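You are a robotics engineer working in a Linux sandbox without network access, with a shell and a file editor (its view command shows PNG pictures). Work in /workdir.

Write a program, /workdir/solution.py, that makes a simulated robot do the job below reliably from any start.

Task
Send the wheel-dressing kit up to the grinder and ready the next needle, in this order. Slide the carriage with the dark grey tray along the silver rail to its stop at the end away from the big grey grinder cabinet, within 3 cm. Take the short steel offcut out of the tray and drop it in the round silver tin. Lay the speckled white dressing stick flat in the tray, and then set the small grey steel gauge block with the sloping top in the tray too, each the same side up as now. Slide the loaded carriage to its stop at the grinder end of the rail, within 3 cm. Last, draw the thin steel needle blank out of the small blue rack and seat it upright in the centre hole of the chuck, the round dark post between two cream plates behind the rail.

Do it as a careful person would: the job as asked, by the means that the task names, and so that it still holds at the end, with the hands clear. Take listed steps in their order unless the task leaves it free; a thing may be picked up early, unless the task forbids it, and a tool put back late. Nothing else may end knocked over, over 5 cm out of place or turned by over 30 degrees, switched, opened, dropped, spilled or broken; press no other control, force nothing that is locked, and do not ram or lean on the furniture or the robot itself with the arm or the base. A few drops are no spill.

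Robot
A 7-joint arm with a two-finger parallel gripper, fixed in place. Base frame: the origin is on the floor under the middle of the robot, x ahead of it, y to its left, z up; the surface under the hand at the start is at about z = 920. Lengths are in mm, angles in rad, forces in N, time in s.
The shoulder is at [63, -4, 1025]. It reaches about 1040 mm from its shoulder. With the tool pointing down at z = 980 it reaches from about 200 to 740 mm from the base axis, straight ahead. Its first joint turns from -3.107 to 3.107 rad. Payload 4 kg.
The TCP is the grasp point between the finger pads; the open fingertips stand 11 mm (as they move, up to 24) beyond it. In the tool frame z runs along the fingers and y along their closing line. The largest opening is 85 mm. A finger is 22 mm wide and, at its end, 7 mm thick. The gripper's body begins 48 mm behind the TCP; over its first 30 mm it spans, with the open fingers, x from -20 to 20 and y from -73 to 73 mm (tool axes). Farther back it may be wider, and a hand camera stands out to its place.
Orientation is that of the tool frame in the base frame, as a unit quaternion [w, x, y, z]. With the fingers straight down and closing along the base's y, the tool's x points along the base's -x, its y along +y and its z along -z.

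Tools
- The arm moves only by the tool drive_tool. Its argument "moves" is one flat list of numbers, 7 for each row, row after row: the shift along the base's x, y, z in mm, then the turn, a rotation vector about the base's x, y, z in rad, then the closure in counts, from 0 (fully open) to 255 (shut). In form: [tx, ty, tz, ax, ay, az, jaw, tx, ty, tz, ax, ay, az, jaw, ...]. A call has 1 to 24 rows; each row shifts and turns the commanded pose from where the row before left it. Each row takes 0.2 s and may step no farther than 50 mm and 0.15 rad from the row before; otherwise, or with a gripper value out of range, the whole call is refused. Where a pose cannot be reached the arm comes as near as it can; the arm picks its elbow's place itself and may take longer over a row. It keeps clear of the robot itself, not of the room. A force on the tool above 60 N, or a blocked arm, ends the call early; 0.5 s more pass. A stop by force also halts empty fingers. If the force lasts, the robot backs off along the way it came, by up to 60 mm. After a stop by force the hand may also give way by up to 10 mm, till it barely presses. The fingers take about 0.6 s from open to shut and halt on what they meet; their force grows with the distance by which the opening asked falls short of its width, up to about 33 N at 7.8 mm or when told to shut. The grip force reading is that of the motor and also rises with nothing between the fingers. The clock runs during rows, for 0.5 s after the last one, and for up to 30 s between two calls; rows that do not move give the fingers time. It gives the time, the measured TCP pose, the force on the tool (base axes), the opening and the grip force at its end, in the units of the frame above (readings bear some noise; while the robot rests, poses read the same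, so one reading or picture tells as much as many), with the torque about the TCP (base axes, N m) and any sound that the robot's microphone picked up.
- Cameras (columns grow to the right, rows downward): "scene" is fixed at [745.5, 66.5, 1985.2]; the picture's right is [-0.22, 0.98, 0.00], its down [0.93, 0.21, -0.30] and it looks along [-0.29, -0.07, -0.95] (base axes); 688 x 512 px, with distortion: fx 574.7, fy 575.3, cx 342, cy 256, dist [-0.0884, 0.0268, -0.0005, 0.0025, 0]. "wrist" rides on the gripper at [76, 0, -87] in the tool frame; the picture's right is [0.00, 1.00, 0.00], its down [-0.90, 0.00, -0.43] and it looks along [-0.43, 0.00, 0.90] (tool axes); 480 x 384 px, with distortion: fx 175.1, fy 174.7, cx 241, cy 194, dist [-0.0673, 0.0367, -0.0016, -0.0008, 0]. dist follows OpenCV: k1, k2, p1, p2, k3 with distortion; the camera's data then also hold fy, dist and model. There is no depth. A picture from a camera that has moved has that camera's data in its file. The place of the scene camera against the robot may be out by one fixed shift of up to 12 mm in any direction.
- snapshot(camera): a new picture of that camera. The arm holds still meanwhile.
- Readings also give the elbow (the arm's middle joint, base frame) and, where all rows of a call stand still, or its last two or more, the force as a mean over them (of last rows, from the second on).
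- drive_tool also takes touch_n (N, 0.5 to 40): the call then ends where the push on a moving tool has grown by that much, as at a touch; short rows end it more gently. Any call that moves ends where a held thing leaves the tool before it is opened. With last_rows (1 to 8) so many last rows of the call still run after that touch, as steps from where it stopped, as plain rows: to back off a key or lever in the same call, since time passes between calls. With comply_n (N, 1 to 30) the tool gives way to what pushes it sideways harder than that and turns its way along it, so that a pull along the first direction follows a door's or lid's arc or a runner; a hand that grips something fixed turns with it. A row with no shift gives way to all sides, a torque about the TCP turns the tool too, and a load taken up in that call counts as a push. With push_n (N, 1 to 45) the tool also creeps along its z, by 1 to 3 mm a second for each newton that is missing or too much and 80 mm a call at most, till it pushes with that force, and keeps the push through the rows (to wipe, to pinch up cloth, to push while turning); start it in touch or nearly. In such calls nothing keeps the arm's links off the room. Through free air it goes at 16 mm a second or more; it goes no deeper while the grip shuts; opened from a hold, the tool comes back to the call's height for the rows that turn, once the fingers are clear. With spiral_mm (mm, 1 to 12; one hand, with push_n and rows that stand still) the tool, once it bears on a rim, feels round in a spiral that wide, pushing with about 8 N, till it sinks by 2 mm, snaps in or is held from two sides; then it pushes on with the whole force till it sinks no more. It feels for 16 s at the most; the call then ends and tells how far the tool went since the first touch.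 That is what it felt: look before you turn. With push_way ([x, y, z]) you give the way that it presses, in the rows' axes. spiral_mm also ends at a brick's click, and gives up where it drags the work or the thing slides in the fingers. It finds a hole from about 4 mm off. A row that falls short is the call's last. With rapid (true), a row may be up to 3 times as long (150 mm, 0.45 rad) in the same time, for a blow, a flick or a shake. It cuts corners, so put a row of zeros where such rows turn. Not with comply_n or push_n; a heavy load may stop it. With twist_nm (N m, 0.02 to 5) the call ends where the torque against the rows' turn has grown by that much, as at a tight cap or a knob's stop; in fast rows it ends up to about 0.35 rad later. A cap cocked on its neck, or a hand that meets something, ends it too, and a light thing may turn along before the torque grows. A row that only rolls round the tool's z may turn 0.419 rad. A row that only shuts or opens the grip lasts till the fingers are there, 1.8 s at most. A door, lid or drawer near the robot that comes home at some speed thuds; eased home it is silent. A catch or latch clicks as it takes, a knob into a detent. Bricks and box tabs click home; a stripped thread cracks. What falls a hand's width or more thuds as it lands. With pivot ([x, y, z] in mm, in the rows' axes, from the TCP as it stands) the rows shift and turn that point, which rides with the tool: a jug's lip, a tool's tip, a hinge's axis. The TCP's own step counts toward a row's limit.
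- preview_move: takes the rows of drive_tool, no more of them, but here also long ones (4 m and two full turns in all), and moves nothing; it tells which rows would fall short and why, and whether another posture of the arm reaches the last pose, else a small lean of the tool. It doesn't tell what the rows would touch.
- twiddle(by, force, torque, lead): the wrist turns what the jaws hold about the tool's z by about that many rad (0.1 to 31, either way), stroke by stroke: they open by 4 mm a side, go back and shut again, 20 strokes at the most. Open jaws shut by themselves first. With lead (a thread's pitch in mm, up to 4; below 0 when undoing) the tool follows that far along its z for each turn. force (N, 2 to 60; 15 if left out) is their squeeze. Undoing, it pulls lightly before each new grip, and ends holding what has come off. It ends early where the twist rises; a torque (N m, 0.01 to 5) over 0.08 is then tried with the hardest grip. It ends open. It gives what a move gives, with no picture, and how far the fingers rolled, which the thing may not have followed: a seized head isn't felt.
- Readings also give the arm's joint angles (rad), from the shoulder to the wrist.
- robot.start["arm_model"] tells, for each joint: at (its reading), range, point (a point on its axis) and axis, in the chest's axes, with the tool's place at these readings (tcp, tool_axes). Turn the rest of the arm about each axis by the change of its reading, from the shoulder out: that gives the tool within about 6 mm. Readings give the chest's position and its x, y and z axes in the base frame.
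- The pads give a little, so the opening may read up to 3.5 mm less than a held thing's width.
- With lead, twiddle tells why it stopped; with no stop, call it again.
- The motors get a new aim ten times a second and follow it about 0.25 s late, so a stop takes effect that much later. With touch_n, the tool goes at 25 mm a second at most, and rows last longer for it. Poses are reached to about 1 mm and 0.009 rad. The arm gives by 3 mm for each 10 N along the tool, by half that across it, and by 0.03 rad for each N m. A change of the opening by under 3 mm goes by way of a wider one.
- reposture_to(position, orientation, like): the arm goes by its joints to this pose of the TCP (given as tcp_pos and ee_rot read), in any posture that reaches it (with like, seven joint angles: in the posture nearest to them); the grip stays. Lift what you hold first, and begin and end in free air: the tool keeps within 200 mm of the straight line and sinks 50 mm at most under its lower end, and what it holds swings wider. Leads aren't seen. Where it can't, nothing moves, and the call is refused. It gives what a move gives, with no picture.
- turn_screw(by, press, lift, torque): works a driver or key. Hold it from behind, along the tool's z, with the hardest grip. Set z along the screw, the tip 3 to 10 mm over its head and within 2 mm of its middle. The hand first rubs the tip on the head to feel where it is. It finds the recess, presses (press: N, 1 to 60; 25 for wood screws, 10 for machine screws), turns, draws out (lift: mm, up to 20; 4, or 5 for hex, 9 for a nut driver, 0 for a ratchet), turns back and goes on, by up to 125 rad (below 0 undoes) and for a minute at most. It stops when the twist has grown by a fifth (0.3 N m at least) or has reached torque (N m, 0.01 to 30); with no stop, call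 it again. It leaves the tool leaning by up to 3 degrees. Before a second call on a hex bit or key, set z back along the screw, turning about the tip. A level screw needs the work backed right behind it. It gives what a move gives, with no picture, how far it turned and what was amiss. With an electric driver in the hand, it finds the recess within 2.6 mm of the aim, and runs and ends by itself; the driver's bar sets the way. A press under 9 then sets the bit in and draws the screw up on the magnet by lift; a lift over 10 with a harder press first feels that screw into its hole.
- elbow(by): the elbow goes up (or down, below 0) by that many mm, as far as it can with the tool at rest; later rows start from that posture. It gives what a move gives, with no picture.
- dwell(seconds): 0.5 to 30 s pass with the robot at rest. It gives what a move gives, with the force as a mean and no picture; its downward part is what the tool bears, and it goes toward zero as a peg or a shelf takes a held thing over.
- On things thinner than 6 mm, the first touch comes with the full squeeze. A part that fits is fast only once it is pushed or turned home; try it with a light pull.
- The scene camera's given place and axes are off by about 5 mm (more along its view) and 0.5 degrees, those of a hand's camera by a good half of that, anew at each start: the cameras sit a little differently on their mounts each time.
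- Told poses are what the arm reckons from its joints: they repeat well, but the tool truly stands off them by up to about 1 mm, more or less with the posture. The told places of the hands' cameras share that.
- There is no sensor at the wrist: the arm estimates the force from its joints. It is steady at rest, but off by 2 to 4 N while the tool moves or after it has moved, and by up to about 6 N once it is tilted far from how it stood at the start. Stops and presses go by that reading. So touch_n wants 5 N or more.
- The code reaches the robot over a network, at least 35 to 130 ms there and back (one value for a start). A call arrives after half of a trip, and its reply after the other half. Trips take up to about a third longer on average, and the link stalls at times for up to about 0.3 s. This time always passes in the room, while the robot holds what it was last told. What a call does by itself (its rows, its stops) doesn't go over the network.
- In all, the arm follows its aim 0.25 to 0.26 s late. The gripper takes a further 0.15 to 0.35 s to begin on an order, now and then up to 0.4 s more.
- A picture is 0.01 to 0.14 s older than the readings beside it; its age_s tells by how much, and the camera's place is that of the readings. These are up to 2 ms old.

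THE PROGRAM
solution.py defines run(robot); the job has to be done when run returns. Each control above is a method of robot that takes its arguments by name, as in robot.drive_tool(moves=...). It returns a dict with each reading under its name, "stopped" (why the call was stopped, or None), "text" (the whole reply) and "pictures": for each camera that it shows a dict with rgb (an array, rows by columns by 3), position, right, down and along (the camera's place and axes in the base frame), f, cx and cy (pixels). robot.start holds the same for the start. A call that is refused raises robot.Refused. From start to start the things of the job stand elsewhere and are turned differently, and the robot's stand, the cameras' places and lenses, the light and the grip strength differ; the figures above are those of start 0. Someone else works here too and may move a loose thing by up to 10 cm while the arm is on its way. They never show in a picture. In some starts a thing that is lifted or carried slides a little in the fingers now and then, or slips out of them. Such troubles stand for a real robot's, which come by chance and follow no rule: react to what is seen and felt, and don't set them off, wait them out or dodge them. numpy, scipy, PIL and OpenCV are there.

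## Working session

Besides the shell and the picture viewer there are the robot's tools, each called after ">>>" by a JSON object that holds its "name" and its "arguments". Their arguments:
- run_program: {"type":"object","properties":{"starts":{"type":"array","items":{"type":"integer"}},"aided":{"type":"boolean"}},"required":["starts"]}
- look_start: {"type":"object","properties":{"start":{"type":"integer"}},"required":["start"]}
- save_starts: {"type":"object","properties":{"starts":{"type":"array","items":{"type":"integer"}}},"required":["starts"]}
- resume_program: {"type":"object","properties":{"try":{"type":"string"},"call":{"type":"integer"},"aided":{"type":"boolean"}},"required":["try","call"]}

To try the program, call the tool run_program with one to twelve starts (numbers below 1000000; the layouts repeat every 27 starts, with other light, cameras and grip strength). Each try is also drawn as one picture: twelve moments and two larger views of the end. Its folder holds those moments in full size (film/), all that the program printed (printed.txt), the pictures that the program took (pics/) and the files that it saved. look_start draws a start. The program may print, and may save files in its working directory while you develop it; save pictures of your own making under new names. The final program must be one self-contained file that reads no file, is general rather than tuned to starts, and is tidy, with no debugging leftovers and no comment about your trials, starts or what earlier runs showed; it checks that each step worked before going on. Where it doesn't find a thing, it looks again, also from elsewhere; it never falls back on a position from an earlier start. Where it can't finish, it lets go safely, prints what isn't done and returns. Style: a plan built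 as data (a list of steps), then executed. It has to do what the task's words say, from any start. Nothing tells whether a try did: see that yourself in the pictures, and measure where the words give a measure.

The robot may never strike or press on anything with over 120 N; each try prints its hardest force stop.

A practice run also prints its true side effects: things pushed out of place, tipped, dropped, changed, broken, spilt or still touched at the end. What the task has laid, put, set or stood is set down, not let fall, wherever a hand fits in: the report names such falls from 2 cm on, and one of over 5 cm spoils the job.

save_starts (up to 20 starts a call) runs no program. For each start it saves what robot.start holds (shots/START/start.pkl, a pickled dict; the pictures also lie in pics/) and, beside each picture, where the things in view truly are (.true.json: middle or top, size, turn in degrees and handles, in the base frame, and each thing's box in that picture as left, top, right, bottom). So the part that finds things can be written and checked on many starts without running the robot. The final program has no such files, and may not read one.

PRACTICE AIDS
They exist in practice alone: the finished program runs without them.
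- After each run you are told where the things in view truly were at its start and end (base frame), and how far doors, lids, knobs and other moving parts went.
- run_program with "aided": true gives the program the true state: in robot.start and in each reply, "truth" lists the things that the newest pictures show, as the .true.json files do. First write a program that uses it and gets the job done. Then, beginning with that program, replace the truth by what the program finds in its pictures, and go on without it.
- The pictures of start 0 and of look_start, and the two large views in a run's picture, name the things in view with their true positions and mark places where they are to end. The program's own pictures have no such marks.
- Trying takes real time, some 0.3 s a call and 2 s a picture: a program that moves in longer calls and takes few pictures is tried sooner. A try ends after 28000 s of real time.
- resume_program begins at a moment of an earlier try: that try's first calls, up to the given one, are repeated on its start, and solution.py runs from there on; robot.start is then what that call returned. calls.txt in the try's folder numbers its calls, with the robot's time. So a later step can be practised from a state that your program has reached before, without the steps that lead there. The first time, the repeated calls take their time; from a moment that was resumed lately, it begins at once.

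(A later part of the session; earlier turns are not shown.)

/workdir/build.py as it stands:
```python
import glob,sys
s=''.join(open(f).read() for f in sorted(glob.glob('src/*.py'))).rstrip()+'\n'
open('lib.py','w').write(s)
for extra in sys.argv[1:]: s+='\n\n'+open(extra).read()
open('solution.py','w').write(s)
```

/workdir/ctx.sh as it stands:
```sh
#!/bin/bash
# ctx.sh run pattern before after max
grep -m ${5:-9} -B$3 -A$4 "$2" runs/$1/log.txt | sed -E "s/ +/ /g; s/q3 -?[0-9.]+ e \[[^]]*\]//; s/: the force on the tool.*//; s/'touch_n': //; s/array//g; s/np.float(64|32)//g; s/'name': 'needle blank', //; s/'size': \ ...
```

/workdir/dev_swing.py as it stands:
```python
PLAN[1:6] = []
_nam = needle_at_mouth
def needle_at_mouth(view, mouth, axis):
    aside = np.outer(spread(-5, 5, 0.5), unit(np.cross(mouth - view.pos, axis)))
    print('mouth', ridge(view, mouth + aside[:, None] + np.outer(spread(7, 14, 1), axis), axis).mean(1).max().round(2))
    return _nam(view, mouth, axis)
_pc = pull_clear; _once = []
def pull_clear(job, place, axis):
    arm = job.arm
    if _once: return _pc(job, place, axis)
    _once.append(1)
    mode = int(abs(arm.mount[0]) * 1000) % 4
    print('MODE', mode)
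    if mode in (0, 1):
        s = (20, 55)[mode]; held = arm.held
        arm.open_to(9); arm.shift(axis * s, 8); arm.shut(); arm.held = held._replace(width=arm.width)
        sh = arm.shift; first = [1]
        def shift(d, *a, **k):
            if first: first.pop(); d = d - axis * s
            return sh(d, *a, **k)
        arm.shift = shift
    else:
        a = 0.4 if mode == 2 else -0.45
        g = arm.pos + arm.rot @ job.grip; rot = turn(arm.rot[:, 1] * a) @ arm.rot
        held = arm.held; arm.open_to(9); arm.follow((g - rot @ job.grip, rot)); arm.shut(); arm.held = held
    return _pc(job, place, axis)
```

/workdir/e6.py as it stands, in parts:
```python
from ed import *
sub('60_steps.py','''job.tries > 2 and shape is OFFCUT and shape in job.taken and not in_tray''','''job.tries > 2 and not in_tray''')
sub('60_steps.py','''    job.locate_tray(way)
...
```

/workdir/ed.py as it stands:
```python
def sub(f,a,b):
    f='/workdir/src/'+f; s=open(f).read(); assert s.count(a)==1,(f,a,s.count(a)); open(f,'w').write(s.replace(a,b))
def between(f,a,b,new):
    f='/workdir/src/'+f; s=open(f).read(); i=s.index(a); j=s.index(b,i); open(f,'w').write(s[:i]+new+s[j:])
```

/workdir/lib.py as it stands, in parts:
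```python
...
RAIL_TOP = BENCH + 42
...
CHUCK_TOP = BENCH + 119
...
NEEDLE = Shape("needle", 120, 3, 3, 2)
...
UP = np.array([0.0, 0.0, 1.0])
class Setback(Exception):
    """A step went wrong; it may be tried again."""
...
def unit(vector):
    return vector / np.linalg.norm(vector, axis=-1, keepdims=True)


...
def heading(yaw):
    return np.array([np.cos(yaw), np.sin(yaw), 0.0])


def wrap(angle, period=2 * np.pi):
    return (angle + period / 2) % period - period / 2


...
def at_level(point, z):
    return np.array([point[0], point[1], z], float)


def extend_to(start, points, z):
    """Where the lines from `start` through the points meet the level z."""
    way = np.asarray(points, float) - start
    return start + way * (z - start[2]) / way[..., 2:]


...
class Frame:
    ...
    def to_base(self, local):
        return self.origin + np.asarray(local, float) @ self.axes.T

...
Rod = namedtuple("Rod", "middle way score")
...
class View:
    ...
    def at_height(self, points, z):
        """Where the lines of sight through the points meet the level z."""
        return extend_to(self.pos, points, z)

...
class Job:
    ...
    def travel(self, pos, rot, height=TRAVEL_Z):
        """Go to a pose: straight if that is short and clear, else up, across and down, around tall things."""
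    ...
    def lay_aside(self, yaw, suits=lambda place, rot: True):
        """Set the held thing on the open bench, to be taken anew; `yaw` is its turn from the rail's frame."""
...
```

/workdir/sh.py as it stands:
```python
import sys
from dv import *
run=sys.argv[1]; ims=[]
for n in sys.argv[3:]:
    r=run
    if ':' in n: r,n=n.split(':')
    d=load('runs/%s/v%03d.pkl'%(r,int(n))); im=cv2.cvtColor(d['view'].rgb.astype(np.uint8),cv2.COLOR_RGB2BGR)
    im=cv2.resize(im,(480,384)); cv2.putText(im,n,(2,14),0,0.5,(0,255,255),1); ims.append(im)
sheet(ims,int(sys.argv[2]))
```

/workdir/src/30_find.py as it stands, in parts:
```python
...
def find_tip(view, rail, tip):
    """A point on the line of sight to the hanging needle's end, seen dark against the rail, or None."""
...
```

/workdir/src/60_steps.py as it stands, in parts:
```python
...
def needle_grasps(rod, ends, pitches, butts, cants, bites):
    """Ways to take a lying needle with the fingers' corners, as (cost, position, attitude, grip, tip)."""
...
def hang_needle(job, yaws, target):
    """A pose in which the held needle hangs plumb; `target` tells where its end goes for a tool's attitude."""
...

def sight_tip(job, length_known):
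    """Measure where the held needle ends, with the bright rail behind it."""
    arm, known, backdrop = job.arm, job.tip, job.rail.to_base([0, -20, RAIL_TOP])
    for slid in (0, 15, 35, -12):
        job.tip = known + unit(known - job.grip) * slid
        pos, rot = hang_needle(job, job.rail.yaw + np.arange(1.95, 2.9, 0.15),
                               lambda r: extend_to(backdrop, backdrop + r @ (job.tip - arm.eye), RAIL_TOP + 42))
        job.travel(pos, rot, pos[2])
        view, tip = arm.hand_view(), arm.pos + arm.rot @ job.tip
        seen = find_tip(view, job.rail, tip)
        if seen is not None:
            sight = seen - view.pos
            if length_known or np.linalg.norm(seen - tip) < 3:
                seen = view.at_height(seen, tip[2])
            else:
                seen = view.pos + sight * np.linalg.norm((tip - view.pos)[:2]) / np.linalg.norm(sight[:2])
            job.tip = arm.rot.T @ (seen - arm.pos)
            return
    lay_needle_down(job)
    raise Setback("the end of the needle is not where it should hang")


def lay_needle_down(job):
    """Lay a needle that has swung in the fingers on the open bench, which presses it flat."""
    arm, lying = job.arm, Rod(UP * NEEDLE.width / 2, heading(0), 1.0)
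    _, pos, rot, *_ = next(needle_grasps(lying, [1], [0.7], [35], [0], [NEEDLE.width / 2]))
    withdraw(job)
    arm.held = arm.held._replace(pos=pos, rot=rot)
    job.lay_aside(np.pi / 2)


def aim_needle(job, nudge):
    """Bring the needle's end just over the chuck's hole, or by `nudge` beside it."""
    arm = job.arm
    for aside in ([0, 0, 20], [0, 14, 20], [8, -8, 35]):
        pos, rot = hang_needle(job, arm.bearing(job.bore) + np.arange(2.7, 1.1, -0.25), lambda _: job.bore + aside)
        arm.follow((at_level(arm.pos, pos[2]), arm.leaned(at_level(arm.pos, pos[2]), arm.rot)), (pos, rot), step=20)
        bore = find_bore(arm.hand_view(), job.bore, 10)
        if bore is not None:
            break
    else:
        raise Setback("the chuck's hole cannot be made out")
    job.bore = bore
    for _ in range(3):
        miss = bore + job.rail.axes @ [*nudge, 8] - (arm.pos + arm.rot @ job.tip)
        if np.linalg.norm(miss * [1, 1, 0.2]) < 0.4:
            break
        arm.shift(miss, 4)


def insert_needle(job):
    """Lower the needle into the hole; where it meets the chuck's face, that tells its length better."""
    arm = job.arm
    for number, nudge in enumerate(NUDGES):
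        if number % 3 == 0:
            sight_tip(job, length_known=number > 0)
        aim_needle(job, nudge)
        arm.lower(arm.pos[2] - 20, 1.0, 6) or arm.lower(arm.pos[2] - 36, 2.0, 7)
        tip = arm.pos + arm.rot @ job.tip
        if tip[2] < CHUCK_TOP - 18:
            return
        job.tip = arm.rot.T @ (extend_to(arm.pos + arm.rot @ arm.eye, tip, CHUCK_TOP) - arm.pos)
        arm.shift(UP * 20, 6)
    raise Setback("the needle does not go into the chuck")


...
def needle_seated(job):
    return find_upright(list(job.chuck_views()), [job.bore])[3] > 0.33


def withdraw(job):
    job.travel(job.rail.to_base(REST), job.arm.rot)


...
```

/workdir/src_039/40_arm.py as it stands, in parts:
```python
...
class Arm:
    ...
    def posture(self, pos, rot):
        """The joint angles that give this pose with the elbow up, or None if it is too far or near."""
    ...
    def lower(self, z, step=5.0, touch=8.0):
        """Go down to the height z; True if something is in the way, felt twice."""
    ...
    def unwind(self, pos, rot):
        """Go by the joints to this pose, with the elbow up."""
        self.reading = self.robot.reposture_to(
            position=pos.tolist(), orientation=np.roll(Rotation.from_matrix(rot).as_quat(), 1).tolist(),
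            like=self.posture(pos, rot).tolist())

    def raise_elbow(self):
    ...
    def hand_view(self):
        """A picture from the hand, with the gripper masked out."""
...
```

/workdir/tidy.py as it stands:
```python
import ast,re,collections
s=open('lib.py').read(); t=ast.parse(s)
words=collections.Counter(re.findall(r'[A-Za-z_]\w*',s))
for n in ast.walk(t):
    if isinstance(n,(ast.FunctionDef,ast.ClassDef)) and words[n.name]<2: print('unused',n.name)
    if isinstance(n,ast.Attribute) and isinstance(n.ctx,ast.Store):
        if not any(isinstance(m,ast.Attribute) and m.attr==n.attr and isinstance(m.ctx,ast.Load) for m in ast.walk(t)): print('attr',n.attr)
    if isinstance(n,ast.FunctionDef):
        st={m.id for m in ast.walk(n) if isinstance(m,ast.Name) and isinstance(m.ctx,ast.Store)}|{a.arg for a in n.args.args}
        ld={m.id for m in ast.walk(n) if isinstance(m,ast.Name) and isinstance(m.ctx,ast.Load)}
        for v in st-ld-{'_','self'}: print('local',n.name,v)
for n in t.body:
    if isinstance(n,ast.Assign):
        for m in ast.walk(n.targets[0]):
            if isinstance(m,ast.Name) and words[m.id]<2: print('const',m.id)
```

View /workdir/v/m.png

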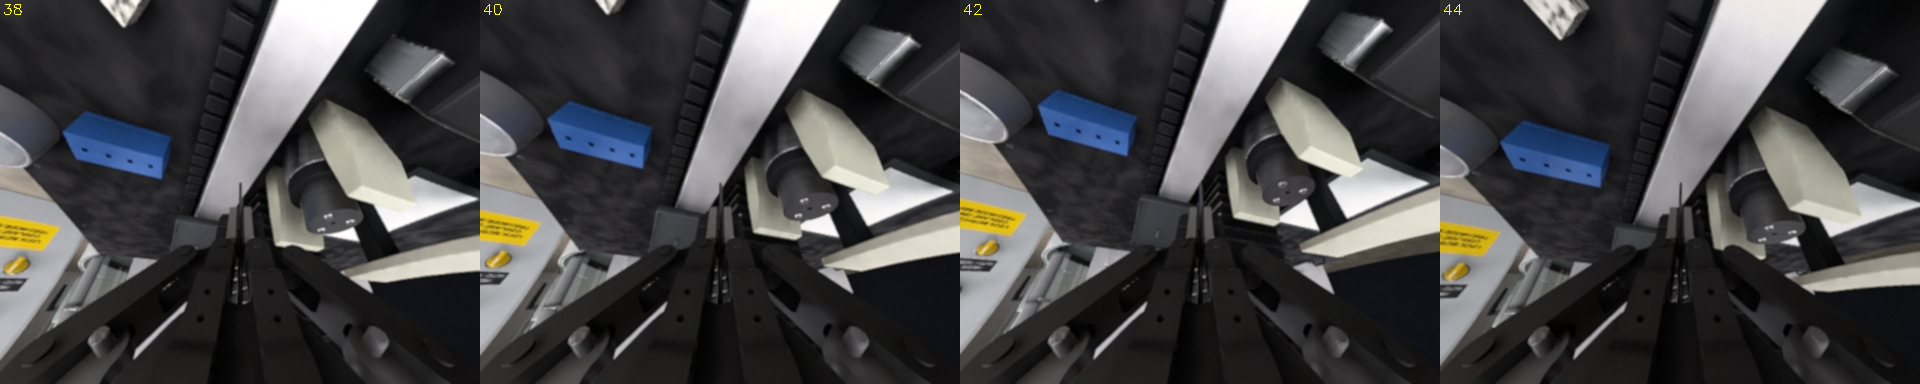

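```bash
cd /workdir && grep -h "sight_tip" runs/0[0-3]*/log.txt | sed -E 's/.*\[ *//; s/\].*//' | awk '{printf "%.0f/%.0f/%.2f\n", $2, sqrt($1*$1+($3-5)^2), atan2($1,$3-5)}' | sort | uniq -c | tr -s ' ' | tr '\n' ';'; python3 - <<'E'
from ed import *
between('60_steps.py','def sight_tip(','def aim_needle(','''def lay_needle_down(job):
    """Lay a needle that has swung in the fingers on the open bench, which presses it flat, to be taken anew."""
    arm, lying = job.arm, Rod(UP * NEEDLE.width / 2, heading(0), 1.0)
    _, pos, rot, *_ = next(needle_grasps(lying, [1], [0.7], [35], [0], [NEEDLE.width / 2]))
    withdraw(job)
    arm.held = arm.held._replace(pos=pos, rot=rot)
    job.lay_aside(np.pi / 2)
    raise Setback("the needle did not hang in the fingers as it should")


def tip_met(job, level):
    """The needle's end has touched this level: note that it is there, on its line of sight, and lift it off."""
    arm = job.arm
    job.tip = (extend_to(arm.pos + arm.rot @ arm.eye, arm.pos + arm.rot @ job.tip, level) - arm.pos) @ arm.rot
    arm.shift(UP * 20, 6)
    out, _, down = job.tip - job.grip
    if not (55 < np.hypot(out, down) < 145 and 0.22 < np.arctan2(out, down) < 1.1):
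        lay_needle_down(job)


def sight_tip(job, length_known):
    """Measure where the held needle ends, with the bright rail behind it; by touch too, if it has moved much."""
    arm, known, backdrop = job.arm, job.tip, job.rail.to_base([0, -20, RAIL_TOP])
    for slid in (0, 15, 35, -12):
        job.tip = known + unit(known - job.grip) * slid
        pos, rot = hang_needle(job, job.rail.yaw + np.arange(1.95, 2.9, 0.15),
                               lambda r: extend_to(backdrop, backdrop + r @ (job.tip - arm.eye), RAIL_TOP + 42))
        job.travel(pos, rot, pos[2])
        view, tip = arm.hand_view(), arm.pos + arm.rot @ job.tip
        seen = find_tip(view, job.rail, tip)
        if seen is not None and abs((seen - arm.pos) @ arm.rot[:, 1]) < 4.5:
            break
    else:
        lay_needle_down(job)
    if length_known or np.linalg.norm(seen - tip) < 3:
        seen = view.at_height(seen, tip[2])
    else:
        sight = seen - view.pos
        seen = view.pos + sight * np.linalg.norm((tip - view.pos)[:2]) / np.linalg.norm(sight[:2])
    job.tip = (seen - arm.pos) @ arm.rot
    if np.linalg.norm(job.tip - known) > 12:
        arm.shift(at_level(backdrop - seen, 0))
        arm.lower(arm.pos[2] - 75, 1.5, 6)
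        tip_met(job, RAIL_TOP)


''')
sub('60_steps.py','''        tip = arm.pos + arm.rot @ job.tip
        if tip[2] < CHUCK_TOP - 18:
            return
        job.tip = arm.rot.T @ (extend_to(arm.pos + arm.rot @ arm.eye, tip, CHUCK_TOP) - arm.pos)
        arm.shift(UP * 20, 6)
''','''        if (arm.pos + arm.rot @ job.tip)[2] < CHUCK_TOP - 18:
            return
        tip_met(job, CHUCK_TOP)
''')
sub('60_steps.py','[job.bore])[3] > 0.33','[job.bore])[3] > 0.4')
sub('40_arm.py','''        """Go by the joints to this pose, with the elbow up."""
        self.reading = self.robot.reposture_to(
            position=pos.tolist(), orientation=np.roll(Rotation.from_matrix(rot).as_quat(), 1).tolist(),
            like=self.posture(pos, rot).tolist())
''','''        """Go by the joints to this pose, with the elbow up and the upper arm untwisted."""
        for _ in range(3):
            self.reading = self.robot.reposture_to(
                position=pos.tolist(), orientation=np.roll(Rotation.from_matrix(rot).as_quat(), 1).tolist(),
                like=self.posture(pos, rot).tolist())
            if abs(wrap(self.reading["joint angles"][2])) < 0.5:
                break
''')
E
grep -c "def aim_needle" src/60_steps.py
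sed -i 's/    mode = int(abs(arm.mount\[0\]) \* 1000) % 4/    mode = 2 + int(abs(arm.mount[1]) * 1000) % 4/; s/a = 0.4 if mode == 2 else -0.45/a = (0.4, -0.45, 0.17, -0.22)[mode - 2]/' dev_swing.py; sed -i '1s/.*/PLAN[1:6] = []; ATTEMPTS = 4/' dev_swing.py; python3 build.py dev_log.py dev_swing.py && python3 tidy.py;  grep -h " repos " runs/0[23]*/log.txt | grep -o "q3 [-0-9.]*" | awk '{printf "%.1f\n",$2}' | sort | uniq -c
```

```text
 1 -0/114/0.52; 1 -0/72/0.41; 1 -0/72/0.48; 2 -0/72/0.49; 5 -0/72/0.50; 6 -0/72/0.51; 2 -0/72/0.52; 4 -0/72/0.53; 1 -0/73/0.41; 2 -0/73/0.50; 3 -0/73/0.52; 1 -0/87/0.66; 1 -0/91/0.63; 1 -0/92/0.52; 1 -0/93/0.54; 1 -0/93/0.57; 1 -0/94/0.48; 1 -0/94/0.49; 1 -0/94/0.50; 2 -0/94/0.51; 1 -0/95/0.49; 1 -1/104/0.52; 1 -1/113/0.55; 1 -1/71/0.46; 1 -1/72/0.38; 1 -1/72/0.47; 2 -1/72/0.48; 1 -1/72/0.49; 1 -1/72/0.50; 3 -1/72/0.51; 2 -1/72/0.52; 1 -1/73/0.50; 1 -1/73/0.54; 1 -1/82/0.60; 1 -1/91/0.66; 1 -1/92/0.54; 1 -1/92/0.56; 1 -1/92/0.63; 1 -1/93/0.54; 3 -1/94/0.50; 2 -1/94/0.51; 1 -1/94/0.52; 1 -1/95/0.48; 1 -1/95/0.49; 1 -2/72/0.49; 2 -2/92/0.63; 2 -2/94/0.50; 1 -3/94/0.49; 1 0/72/0.49; 1 0/72/0.50; 2 0/72/0.51; 1 0/72/0.52; 1 0/72/0.55; 1 0/73/0.50; 1 0/73/0.51; 1 0/94/0.51; 2 0/94/0.52; 1 1/103/0.87; 1 1/112/0.87; 1 1/72/0.54; 1 1/73/0.52; 1 1/95/0.49;1
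local lies_in_tray _wish
local locate_fallen_needle _cable_chain
      9 -0.0
     20 -0.1
      1 -0.2
     29 0.0
     18 0.1
      7 0.2
      2 0.3
      4 0.4
      1 1.5
```

>>> {"name": "run_program", "arguments": {"starts": [2002,2004,2005,2006,2007,2008], "aided": true}}

```text
start 2002: the program ran to its end; ended at 138 s after 80 calls; force stops 0; side effects: none; picture: runs/042_start2002/film.png
truly, at the start (base frame, mm): shuttle carriage middle [583.0, -100.0, 978.0], slid to 250.0 (shut 0.0, open 600.0); steel offcut middle [580.0, -120.0, 986.0], turned 0.0 degrees; scrap tin middle [426.0, -40.0, 945.0], turned 10.0 degrees; white dressing stick middle [307.0, 295.0, 932.0], turned -92.0 degrees; shuttle tray top [581.0, -100.0, 984.0], turned -90.0 degrees; angle gauge block middle [477.0, 345.0, 932.0], turned -85.0 degrees; index chuck bore top [685.0, 167.0, 1000.0], turned -90.0 degrees; blue needle rack middle [400.0, 54.0, 942.0], turned 0.0 degrees; needle pallet middle [711.0, -22.0, 1196.0], turned -90.0 degrees; needle pallet middle [710.0, -21.0, 1176.0], turned -90.0 degrees; needle pallet middle [710.0, -22.0, 1135.0], turned -90.0 degrees; needle pallet middle [711.0, -21.0, 1114.0], turned -91.0 degrees; needle pallet middle [710.0, -23.0, 1094.0], turned -90.0 degrees; needle pallet middle [711.0, -22.0, 1073.0], turned -90.0 degrees; needle pallet middle [710.0, -21.0, 1053.0], turned -90.0 degrees; index chuck middle [685.0, 167.0, 1006.0], turned to 0.0 degrees (shut 0.0, open 240.0)
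truly, at the end (base frame, mm): shuttle carriage middle [583.0, -100.0, 978.0], slid to 250.0 (shut 0.0, open 600.0); steel offcut middle [580.0, -120.0, 986.0], turned 0.0 degrees; scrap tin middle [426.0, -40.0, 945.0], turned 10.0 degrees; white dressing stick middle [307.0, 295.0, 932.0], turned -92.0 degrees; shuttle tray top [581.0, -100.0, 984.0], turned -90.0 degrees; angle gauge block middle [477.0, 345.0, 932.0], turned -85.0 degrees; needle blank middle [684.0, 167.0, 1059.0], turned -91.0 degrees; index chuck bore top [685.0, 167.0, 1000.0], turned -90.0 degrees; blue needle rack middle [402.0, 54.0, 942.0], turned 0.0 degrees; index chuck middle [685.0, 167.0, 1006.0], turned to 0.0 degrees (shut 0.0, open 240.0); needle pallet middle [710.0, -21.0, 1176.0], turned -90.0 degrees; needle pallet middle [710.0, -22.0, 1135.0], turned -90.0 degrees; needle pallet middle [711.0, -23.0, 1155.0], turned -89.0 degrees; needle pallet middle [711.0, -22.0, 1196.0], turned -90.0 degrees; needle pallet middle [711.0, -21.0, 1114.0], turned -91.0 degrees; needle pallet middle [710.0, -23.0, 1094.0], turned -90.0 degrees
truly, parts that move: shuttle carriage slides from 0 (shut) to 600 (open) mm: 250 at the start, 250 to 250 on the way, 250 at the end; index chuck turns from 0 (shut) to 240 (open) degrees: 0 at the start, 0 to 0 on the way, 0 at the end; white index wheel turns from 0 (shut) to 240 (open) degrees: 0 at the start, 0 to 0 on the way, 0 at the end
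MODE 4
mouth 0.65
mouth 0.69
seat the needle in the chuck: the needle slid in the fingers and did not come out of the rack
mouth 0.14

start 2004: the program ran to its end; ended at 114 s after 58 calls; force stops 0; side effects: none; picture: runs/042_start2004/film.png
truly, at the start (base frame, mm): shuttle carriage middle [583.0, -150.0, 978.0], slid to 250.0 (shut 0.0, open 600.0); steel offcut middle [580.0, -170.0, 986.0], turned 0.0 degrees; scrap tin middle [351.0, -3.0, 945.0], turned 104.0 degrees; white dressing stick middle [346.0, 313.0, 932.0], turned -160.0 degrees; shuttle tray top [581.0, -150.0, 984.0], turned -90.0 degrees; angle gauge block middle [469.0, 544.0, 932.0], turned 119.0 degrees; needle blank middle [366.0, 109.0, 986.0], turned -90.0 degrees; index chuck bore top [685.0, 117.0, 1000.0], turned -90.0 degrees; blue needle rack middle [400.0, 111.0, 942.0], turned 0.0 degrees; index chuck middle [685.0, 117.0, 1006.0], turned to 0.0 degrees (shut 0.0, open 240.0); needle pallet middle [711.0, -72.0, 1196.0], turned -90.0 degrees; needle pallet middle [710.0, -71.0, 1176.0], turned -90.0 degrees; needle pallet middle [711.0, -73.0, 1155.0], turned -89.0 degrees; needle pallet middle [710.0, -72.0, 1135.0], turned -90.0 degrees; needle pallet middle [711.0, -71.0, 1114.0], turned -91.0 degrees; needle pallet middle [710.0, -73.0, 1094.0], turned -90.0 degrees
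truly, at the end (base frame, mm): shuttle carriage middle [583.0, -150.0, 978.0], slid to 250.0 (shut 0.0, open 600.0); steel offcut middle [580.0, -170.0, 986.0], turned 0.0 degrees; scrap tin middle [351.0, -3.0, 945.0], turned 104.0 degrees; white dressing stick middle [346.0, 313.0, 932.0], turned -160.0 degrees; shuttle tray top [581.0, -150.0, 984.0], turned -90.0 degrees; angle gauge block middle [469.0, 544.0, 932.0], turned 119.0 degrees; needle blank middle [685.0, 117.0, 1059.0], turned -97.0 degrees; index chuck bore top [685.0, 117.0, 1000.0], turned -90.0 degrees; blue needle rack middle [400.0, 113.0, 942.0], turned -2.0 degrees; index chuck middle [685.0, 117.0, 1006.0], turned to 0.0 degrees (shut 0.0, open 240.0); needle pallet middle [710.0, -71.0, 1176.0], turned -90.0 degrees; needle pallet middle [710.0, -72.0, 1135.0], turned -90.0 degrees; needle pallet middle [711.0, -73.0, 1155.0], turned -89.0 degrees; needle pallet middle [711.0, -72.0, 1196.0], turned -90.0 degrees; needle pallet middle [711.0, -71.0, 1114.0], turned -91.0 degrees; white index wheel middle [654.0, 318.0, 975.0], turned to 0.0 degrees (shut 0.0, open 240.0)
truly, parts that move: shuttle carriage slides from 0 (shut) to 600 (open) mm: 250 at the start, 250 to 250 on the way, 250 at the end; index chuck turns from 0 (shut) to 240 (open) degrees: 0 at the start, 0 to 0 on the way, 0 at the end; white index wheel turns from 0 (shut) to 240 (open) degrees: 0 at the start, 0 to 0 on the way, 0 at the end
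MODE 5
mouth 0.14

start 2005: the program ran to its end; ended at 139 s after 82 calls; force stops 0; side effects: none; picture: runs/042_start2005/film.png
truly, at the start (base frame, mm): shuttle carriage middle [533.0, -100.0, 978.0], slid to 250.0 (shut 0.0, open 600.0); steel offcut middle [530.0, -120.0, 986.0], turned 0.0 degrees; scrap tin middle [395.0, 33.0, 945.0], turned -84.0 degrees; white dressing stick middle [379.0, 335.0, 932.0], turned 39.0 degrees; shuttle tray top [531.0, -100.0, 984.0], turned -90.0 degrees; angle gauge block middle [283.0, 193.0, 932.0], turned 167.0 degrees; needle blank middle [316.0, 124.0, 986.0], turned -90.0 degrees; index chuck bore top [635.0, 167.0, 1000.0], turned -90.0 degrees; blue needle rack middle [350.0, 126.0, 942.0], turned 0.0 degrees; index chuck middle [635.0, 167.0, 1006.0], turned to 0.0 degrees (shut 0.0, open 240.0); needle pallet middle [660.0, -21.0, 1176.0], turned -91.0 degrees; needle pallet middle [661.0, -22.0, 1196.0], turned -90.0 degrees; white index wheel middle [604.0, 368.0, 975.0], turned to 0.0 degrees (shut 0.0, open 240.0); needle pallet middle [661.0, -23.0, 1155.0], turned -90.0 degrees; needle pallet middle [660.0, -22.0, 1135.0], turned -90.0 degrees; needle pallet middle [661.0, -21.0, 1114.0], turned -91.0 degrees
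truly, at the end (base frame, mm): shuttle carriage middle [533.0, -100.0, 978.0], slid to 250.0 (shut 0.0, open 600.0); steel offcut middle [530.0, -120.0, 986.0], turned 0.0 degrees; scrap tin middle [395.0, 33.0, 945.0], turned -84.0 degrees; white dressing stick middle [379.0, 335.0, 932.0], turned 39.0 degrees; shuttle tray top [531.0, -100.0, 984.0], turned -90.0 degrees; angle gauge block middle [283.0, 193.0, 932.0], turned 167.0 degrees; needle blank middle [637.0, 168.0, 1059.0], turned -108.0 degrees; index chuck bore top [635.0, 167.0, 1000.0], turned -90.0 degrees; blue needle rack middle [350.0, 126.0, 942.0], turned 0.0 degrees; index chuck middle [635.0, 167.0, 1006.0], turned to 0.0 degrees (shut 0.0, open 240.0); needle pallet middle [660.0, -21.0, 1176.0], turned -91.0 degrees; needle pallet middle [660.0, -22.0, 1135.0], turned -90.0 degrees; needle pallet middle [661.0, -23.0, 1155.0], turned -90.0 degrees; needle pallet middle [661.0, -22.0, 1196.0], turned -90.0 degrees; needle pallet middle [661.0, -21.0, 1114.0], turned -91.0 degrees; needle pallet middle [660.0, -23.0, 1094.0], turned -90.0 degrees
truly, parts that move: shuttle carriage slides from 0 (shut) to 600 (open) mm: 250 at the start, 250 to 250 on the way, 250 at the end; index chuck turns from 0 (shut) to 240 (open) degrees: 0 at the start, 0 to 0 on the way, 0 at the end; white index wheel turns from 0 (shut) to 240 (open) degrees: 0 at the start, 0 to 0 on the way, 0 at the end
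MODE 3
mouth 0.61
mouth 0.03

start 2006: the program ran to its end; ended at 121 s after 62 calls; force stops 0; side effects: none; picture: runs/042_start2006/film.png
truly, at the start (base frame, mm): shuttle carriage middle [583.0, -50.0, 978.0], slid to 250.0 (shut 0.0, open 600.0); steel offcut middle [580.0, -70.0, 986.0], turned 0.0 degrees; scrap tin middle [313.0, 128.0, 945.0], turned -176.0 degrees; white dressing stick middle [403.0, 329.0, 932.0], turned 145.0 degrees; shuttle tray top [581.0, -50.0, 984.0], turned -90.0 degrees; angle gauge block middle [442.0, 491.0, 932.0], turned 11.0 degrees; needle blank middle [410.0, 148.0, 986.0], turned -90.0 degrees; index chuck bore top [685.0, 217.0, 1000.0], turned -90.0 degrees; speed switch middle [165.0, -323.0, 1100.0], turned to 0.0 degrees (shut 0.0, open 90.0); mode switch middle [165.0, -323.0, 1000.0], turned to 0.0 degrees (shut 0.0, open 90.0); coolant switch middle [66.0, -286.0, 1100.0], turned to 0.0 degrees (shut 0.0, open 90.0); needle pallet middle [710.0, 29.0, 1176.0], turned -91.0 degrees; needle pallet middle [711.0, 28.0, 1196.0], turned -90.0 degrees; needle pallet middle [711.0, 27.0, 1155.0], turned -90.0 degrees; needle pallet middle [710.0, 28.0, 1135.0], turned -90.0 degrees; sponge middle [716.0, -250.0, 936.0]
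truly, at the end (base frame, mm): shuttle carriage middle [583.0, -50.0, 978.0], slid to 250.0 (shut 0.0, open 600.0); steel offcut middle [580.0, -70.0, 986.0], turned 0.0 degrees; scrap tin middle [313.0, 128.0, 945.0], turned -176.0 degrees; white dressing stick middle [403.0, 329.0, 932.0], turned 145.0 degrees; shuttle tray top [581.0, -50.0, 984.0], turned -90.0 degrees; angle gauge block middle [442.0, 491.0, 932.0], turned 11.0 degrees; needle blank middle [683.0, 216.0, 1059.0], turned -91.0 degrees; index chuck bore top [685.0, 217.0, 1000.0], turned -90.0 degrees; blue needle rack middle [444.0, 150.0, 942.0], turned 0.0 degrees; index chuck middle [685.0, 217.0, 1006.0], turned to 0.0 degrees (shut 0.0, open 240.0); needle pallet middle [710.0, 29.0, 1176.0], turned -91.0 degrees; needle pallet middle [710.0, 28.0, 1135.0], turned -90.0 degrees; needle pallet middle [711.0, 27.0, 1155.0], turned -90.0 degrees; needle pallet middle [711.0, 28.0, 1196.0], turned -90.0 degrees; needle pallet middle [711.0, 29.0, 1114.0], turned -91.0 degrees; needle pallet middle [710.0, 27.0, 1094.0], turned -90.0 degrees
truly, parts that move: shuttle carriage slides from 0 (shut) to 600 (open) mm: 250 at the start, 250 to 250 on the way, 250 at the end; speed switch turns from 0 (shut) to 90 (open) degrees: 0 at the start, 0 to 0 on the way, 0 at the end; mode switch turns from 0 (shut) to 90 (open) degrees: 0 at the start, 0 to 0 on the way, 0 at the end; coolant switch turns from 0 (shut) to 90 (open) degrees: 0 at the start, 0 to 0 on the way, 0 at the end; stop button slides from 0 (shut) to 4 (open) mm: -0 at the start, -0 to -0 on the way, -0 at the end; start button slides from 0 (shut) to 4 (open) mm: -0 at the start, -0 to -0 on the way, -0 at the end; index chuck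 turns from 0 (shut) to 240 (open) degrees: 0 at the start, 0 to 0 on the way, 0 at the end; white index wheel turns from 0 (shut) to 240 (open) degrees: 0 at the start, 0 to 0 on the way, 0 at the end
MODE 5
mouth 0.06

start 2007: the program ran to its end; ended at 110 s after 60 calls; force stops 0; side effects: none; picture: runs/042_start2007/film.png
truly, at the start (base frame, mm): shuttle carriage middle [533.0, -100.0, 978.0], slid to 250.0 (shut 0.0, open 600.0); steel offcut middle [530.0, -120.0, 986.0], turned 0.0 degrees; scrap tin middle [265.0, -173.0, 945.0], turned 16.0 degrees; white dressing stick middle [312.0, 68.0, 932.0], turned -6.0 degrees; shuttle tray top [531.0, -100.0, 984.0], turned -90.0 degrees; angle gauge block middle [388.0, 436.0, 932.0], turned 81.0 degrees; needle blank middle [316.0, 139.0, 986.0], turned -90.0 degrees; index chuck bore top [635.0, 167.0, 1000.0], turned -90.0 degrees; blue needle rack middle [350.0, 141.0, 942.0], turned 0.0 degrees; index chuck middle [635.0, 167.0, 1006.0], turned to 0.0 degrees (shut 0.0, open 240.0); white index wheel middle [604.0, 368.0, 975.0], turned to 0.0 degrees (shut 0.0, open 240.0); needle pallet middle [660.0, -21.0, 1176.0], turned -91.0 degrees; needle pallet middle [661.0, -22.0, 1196.0], turned -90.0 degrees; needle pallet middle [661.0, -23.0, 1155.0], turned -90.0 degrees; needle pallet middle [660.0, -22.0, 1135.0], turned -90.0 degrees; needle pallet middle [661.0, -21.0, 1114.0], turned -91.0 degrees
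truly, at the end (base frame, mm): shuttle carriage middle [533.0, -100.0, 978.0], slid to 250.0 (shut 0.0, open 600.0); steel offcut middle [530.0, -120.0, 986.0], turned 0.0 degrees; scrap tin middle [265.0, -173.0, 945.0], turned 16.0 degrees; white dressing stick middle [312.0, 68.0, 932.0], turned -6.0 degrees; shuttle tray top [531.0, -100.0, 984.0], turned -90.0 degrees; angle gauge block middle [388.0, 436.0, 932.0], turned 81.0 degrees; needle blank middle [634.0, 166.0, 1059.0], turned -103.0 degrees; index chuck bore top [635.0, 167.0, 1000.0], turned -90.0 degrees; blue needle rack middle [350.0, 141.0, 942.0], turned 0.0 degrees; index chuck middle [635.0, 167.0, 1006.0], turned to 0.0 degrees (shut 0.0, open 240.0); needle pallet middle [660.0, -21.0, 1176.0], turned -91.0 degrees; needle pallet middle [660.0, -22.0, 1135.0], turned -90.0 degrees; needle pallet middle [661.0, -23.0, 1155.0], turned -90.0 degrees; needle pallet middle [661.0, -22.0, 1196.0], turned -90.0 degrees; needle pallet middle [661.0, -21.0, 1114.0], turned -91.0 degrees; needle pallet middle [660.0, -23.0, 1094.0], turned -90.0 degrees
truly, parts that move: shuttle carriage slides from 0 (shut) to 600 (open) mm: 250 at the start, 250 to 250 on the way, 250 at the end; index chuck turns from 0 (shut) to 240 (open) degrees: 0 at the start, 0 to 0 on the way, 0 at the end; white index wheel turns from 0 (shut) to 240 (open) degrees: 0 at the start, 0 to 0 on the way, 0 at the end
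MODE 4
mouth 0.18

start 2008: the program ran to its end; ended at 241 s after 138 calls; force stops 0; side effects: none; picture: runs/042_start2008/film.png
truly, at the start (base frame, mm): shuttle carriage middle [533.0, -100.0, 978.0], slid to 250.0 (shut 0.0, open 600.0); steel offcut middle [530.0, -120.0, 986.0], turned 0.0 degrees; scrap tin middle [265.0, 30.0, 945.0], turned -64.0 degrees; white dressing stick middle [362.0, 284.0, 932.0], turned 90.0 degrees; shuttle tray top [531.0, -100.0, 984.0], turned -90.0 degrees; angle gauge block middle [431.0, 249.0, 932.0], turned -142.0 degrees; needle blank middle [316.0, 157.0, 986.0], turned -90.0 degrees; index chuck bore top [635.0, 167.0, 1000.0], turned -90.0 degrees; needle pallet middle [660.0, -21.0, 1176.0], turned -90.0 degrees; needle pallet middle [661.0, -22.0, 1196.0], turned -90.0 degrees; needle pallet middle [661.0, -23.0, 1155.0], turned -89.0 degrees; needle pallet middle [660.0, -22.0, 1135.0], turned -90.0 degrees; needle pallet middle [661.0, -21.0, 1114.0], turned -91.0 degrees; needle pallet middle [660.0, -23.0, 1094.0], turned -90.0 degrees; needle pallet middle [661.0, -22.0, 1073.0], turned -90.0 degrees; needle pallet middle [660.0, -21.0, 1053.0], turned -90.0 degrees
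truly, at the end (base frame, mm): shuttle carriage middle [533.0, -100.0, 978.0], slid to 250.0 (shut 0.0, open 600.0); steel offcut middle [530.0, -120.0, 986.0], turned 0.0 degrees; scrap tin middle [265.0, 30.0, 945.0], turned -64.0 degrees; white dressing stick middle [362.0, 284.0, 932.0], turned 90.0 degrees; shuttle tray top [531.0, -100.0, 984.0], turned -90.0 degrees; angle gauge block middle [431.0, 249.0, 932.0], turned -142.0 degrees; needle blank middle [633.0, 167.0, 1059.0], turned -123.0 degrees; index chuck bore top [635.0, 167.0, 1000.0], turned -90.0 degrees; blue needle rack middle [350.0, 159.0, 942.0], turned 0.0 degrees; index chuck middle [635.0, 167.0, 1006.0], turned to 0.0 degrees (shut 0.0, open 240.0); needle pallet middle [660.0, -21.0, 1176.0], turned -90.0 degrees; needle pallet middle [660.0, -22.0, 1135.0], turned -90.0 degrees; needle pallet middle [661.0, -23.0, 1155.0], turned -89.0 degrees; needle pallet middle [661.0, -22.0, 1196.0], turned -90.0 degrees; needle pallet middle [661.0, -21.0, 1114.0], turned -91.0 degrees; white index wheel middle [604.0, 368.0, 975.0], turned to 0.0 degrees (shut 0.0, open 240.0)
truly, parts that move: shuttle carriage slides from 0 (shut) to 600 (open) mm: 250 at the start, 250 to 250 on the way, 250 at the end; index chuck turns from 0 (shut) to 240 (open) degrees: 0 at the start, 0 to 0 on the way, 0 at the end; white index wheel turns from 0 (shut) to 240 (open) degrees: 0 at the start, 0 to 0 on the way, 0 at the end
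MODE 2
mouth 0.2
seat the needle in the chuck: the needle did not hang in the fingers as it should
```

```bash
cd /workdir && grep -h " repos " runs/042_start2002/log.txt | cut -c1-130; ./ctx.sh 042_start2002 MODE 0 13 | cut -c1-130; grep -h find_upright runs/042*/log.txt | cut -c17-22 | tr '\n' ' '; python3 sh.py 042_start2002 3 $(grep -B1 mouth runs/042_start2002/log.txt | grep snap | cut -d' ' -f1)
```

```text
3 repos 1 [0 0 0] 0  t 8.8 p [379.9, 75.0, 1189.8] F [0.9, -0.3, 1.2] w 85.2 q3 0.086 e [  79    0 1445] 
## MODE 4
29 drive 3 [0. 0. 0.] 225 [364.7, 52.8, 1003.0] F [1.3, -0.7, 3.6] w 9.9  
30 drive 3 [ 0.8 -0.2 0.3] 225 [365.1, 53.6, 1003.0] F [1.8, -0.8, 1.8] w 9.9  
31 drive 4 [0. 0. 0.] 255 [365.1, 53.5, 1003.0] F [1.7, -0.9, 1.9] w 3.3  
32 drive 8 [ 1.8 -0.5 61. ] 255 [366.9, 51.9, 1064.2] F [1.8, -0.1, 0.7] w 3.3  
33 snap wrist (' blank', [367.0, 52.0, 995.0], -97.0, 3)
## mouth 0.65
34 drive 3 [ 0.7 -0.2 22. ] 255 [367.5, 52.1, 1085.7] F [1.7, 0.7, 0.7] w 3.3  
35 snap wrist (' blank', [368.0, 52.0, 1017.0], -96.0, 3)
## mouth 0.69
36 drive 20 [ -1.2 0.3 -39. ] 255 {6} [366.7, 51.7, 1055.0] F [0.6, -0.6, 0.5] w 3.3  stopped in row 19
37 drive 3 [0. 0. 0.] 165 [366.7, 51.7, 1055.0] F [0.8, -0.9, -0.1] w 30.0  
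38 drive 2 [ 0. 0. 45.] 165 [365.3, 51.7, 1100.3] F [1.0, -0.8, 2.4] w 30.0  
## seat the needle in the chuck: the needle slid in the fingers and did not come out of the rack
 0.520  0.325  0.472  0.731  0.457  0.634  0.518  0.632  0.472  0.424  0.540  0.621  0.516  0.211  0.193  0.157  0.531 
```

View /workdir/v/m.png

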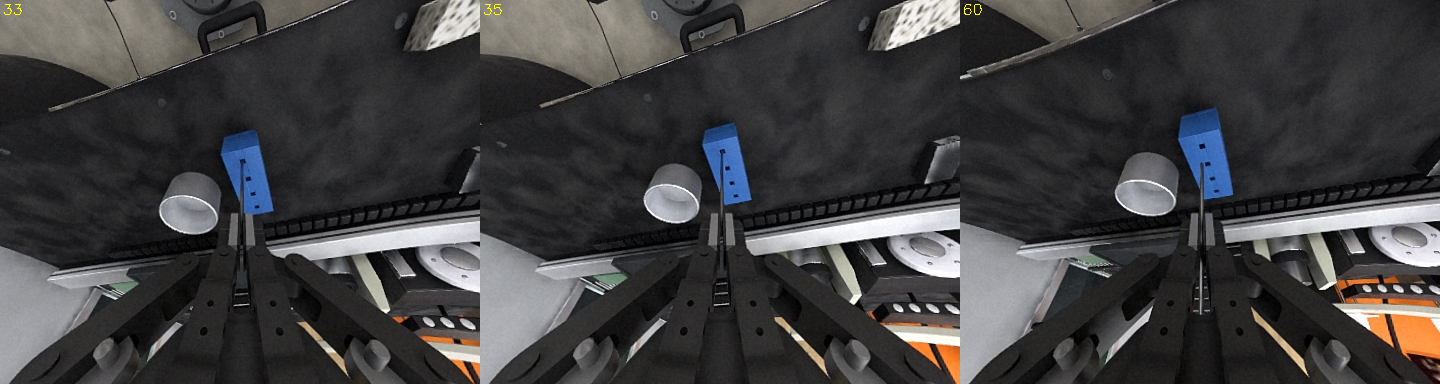

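```bash
cd /workdir && sed -i 's/\[job.bore\])\[3\] > 0.4$/[job.bore])[3] > 0.34/' src/60_steps.py && python3 build.py && grep -n "job.bore\])" solution.py && cmp lib.py solution.py && cp -r src src_043 && awk 'length>120' solution.py | wc -l
```

```text
1811:    return find_upright(list(job.chuck_views()), [job.bore])[3] > 0.34
0
```

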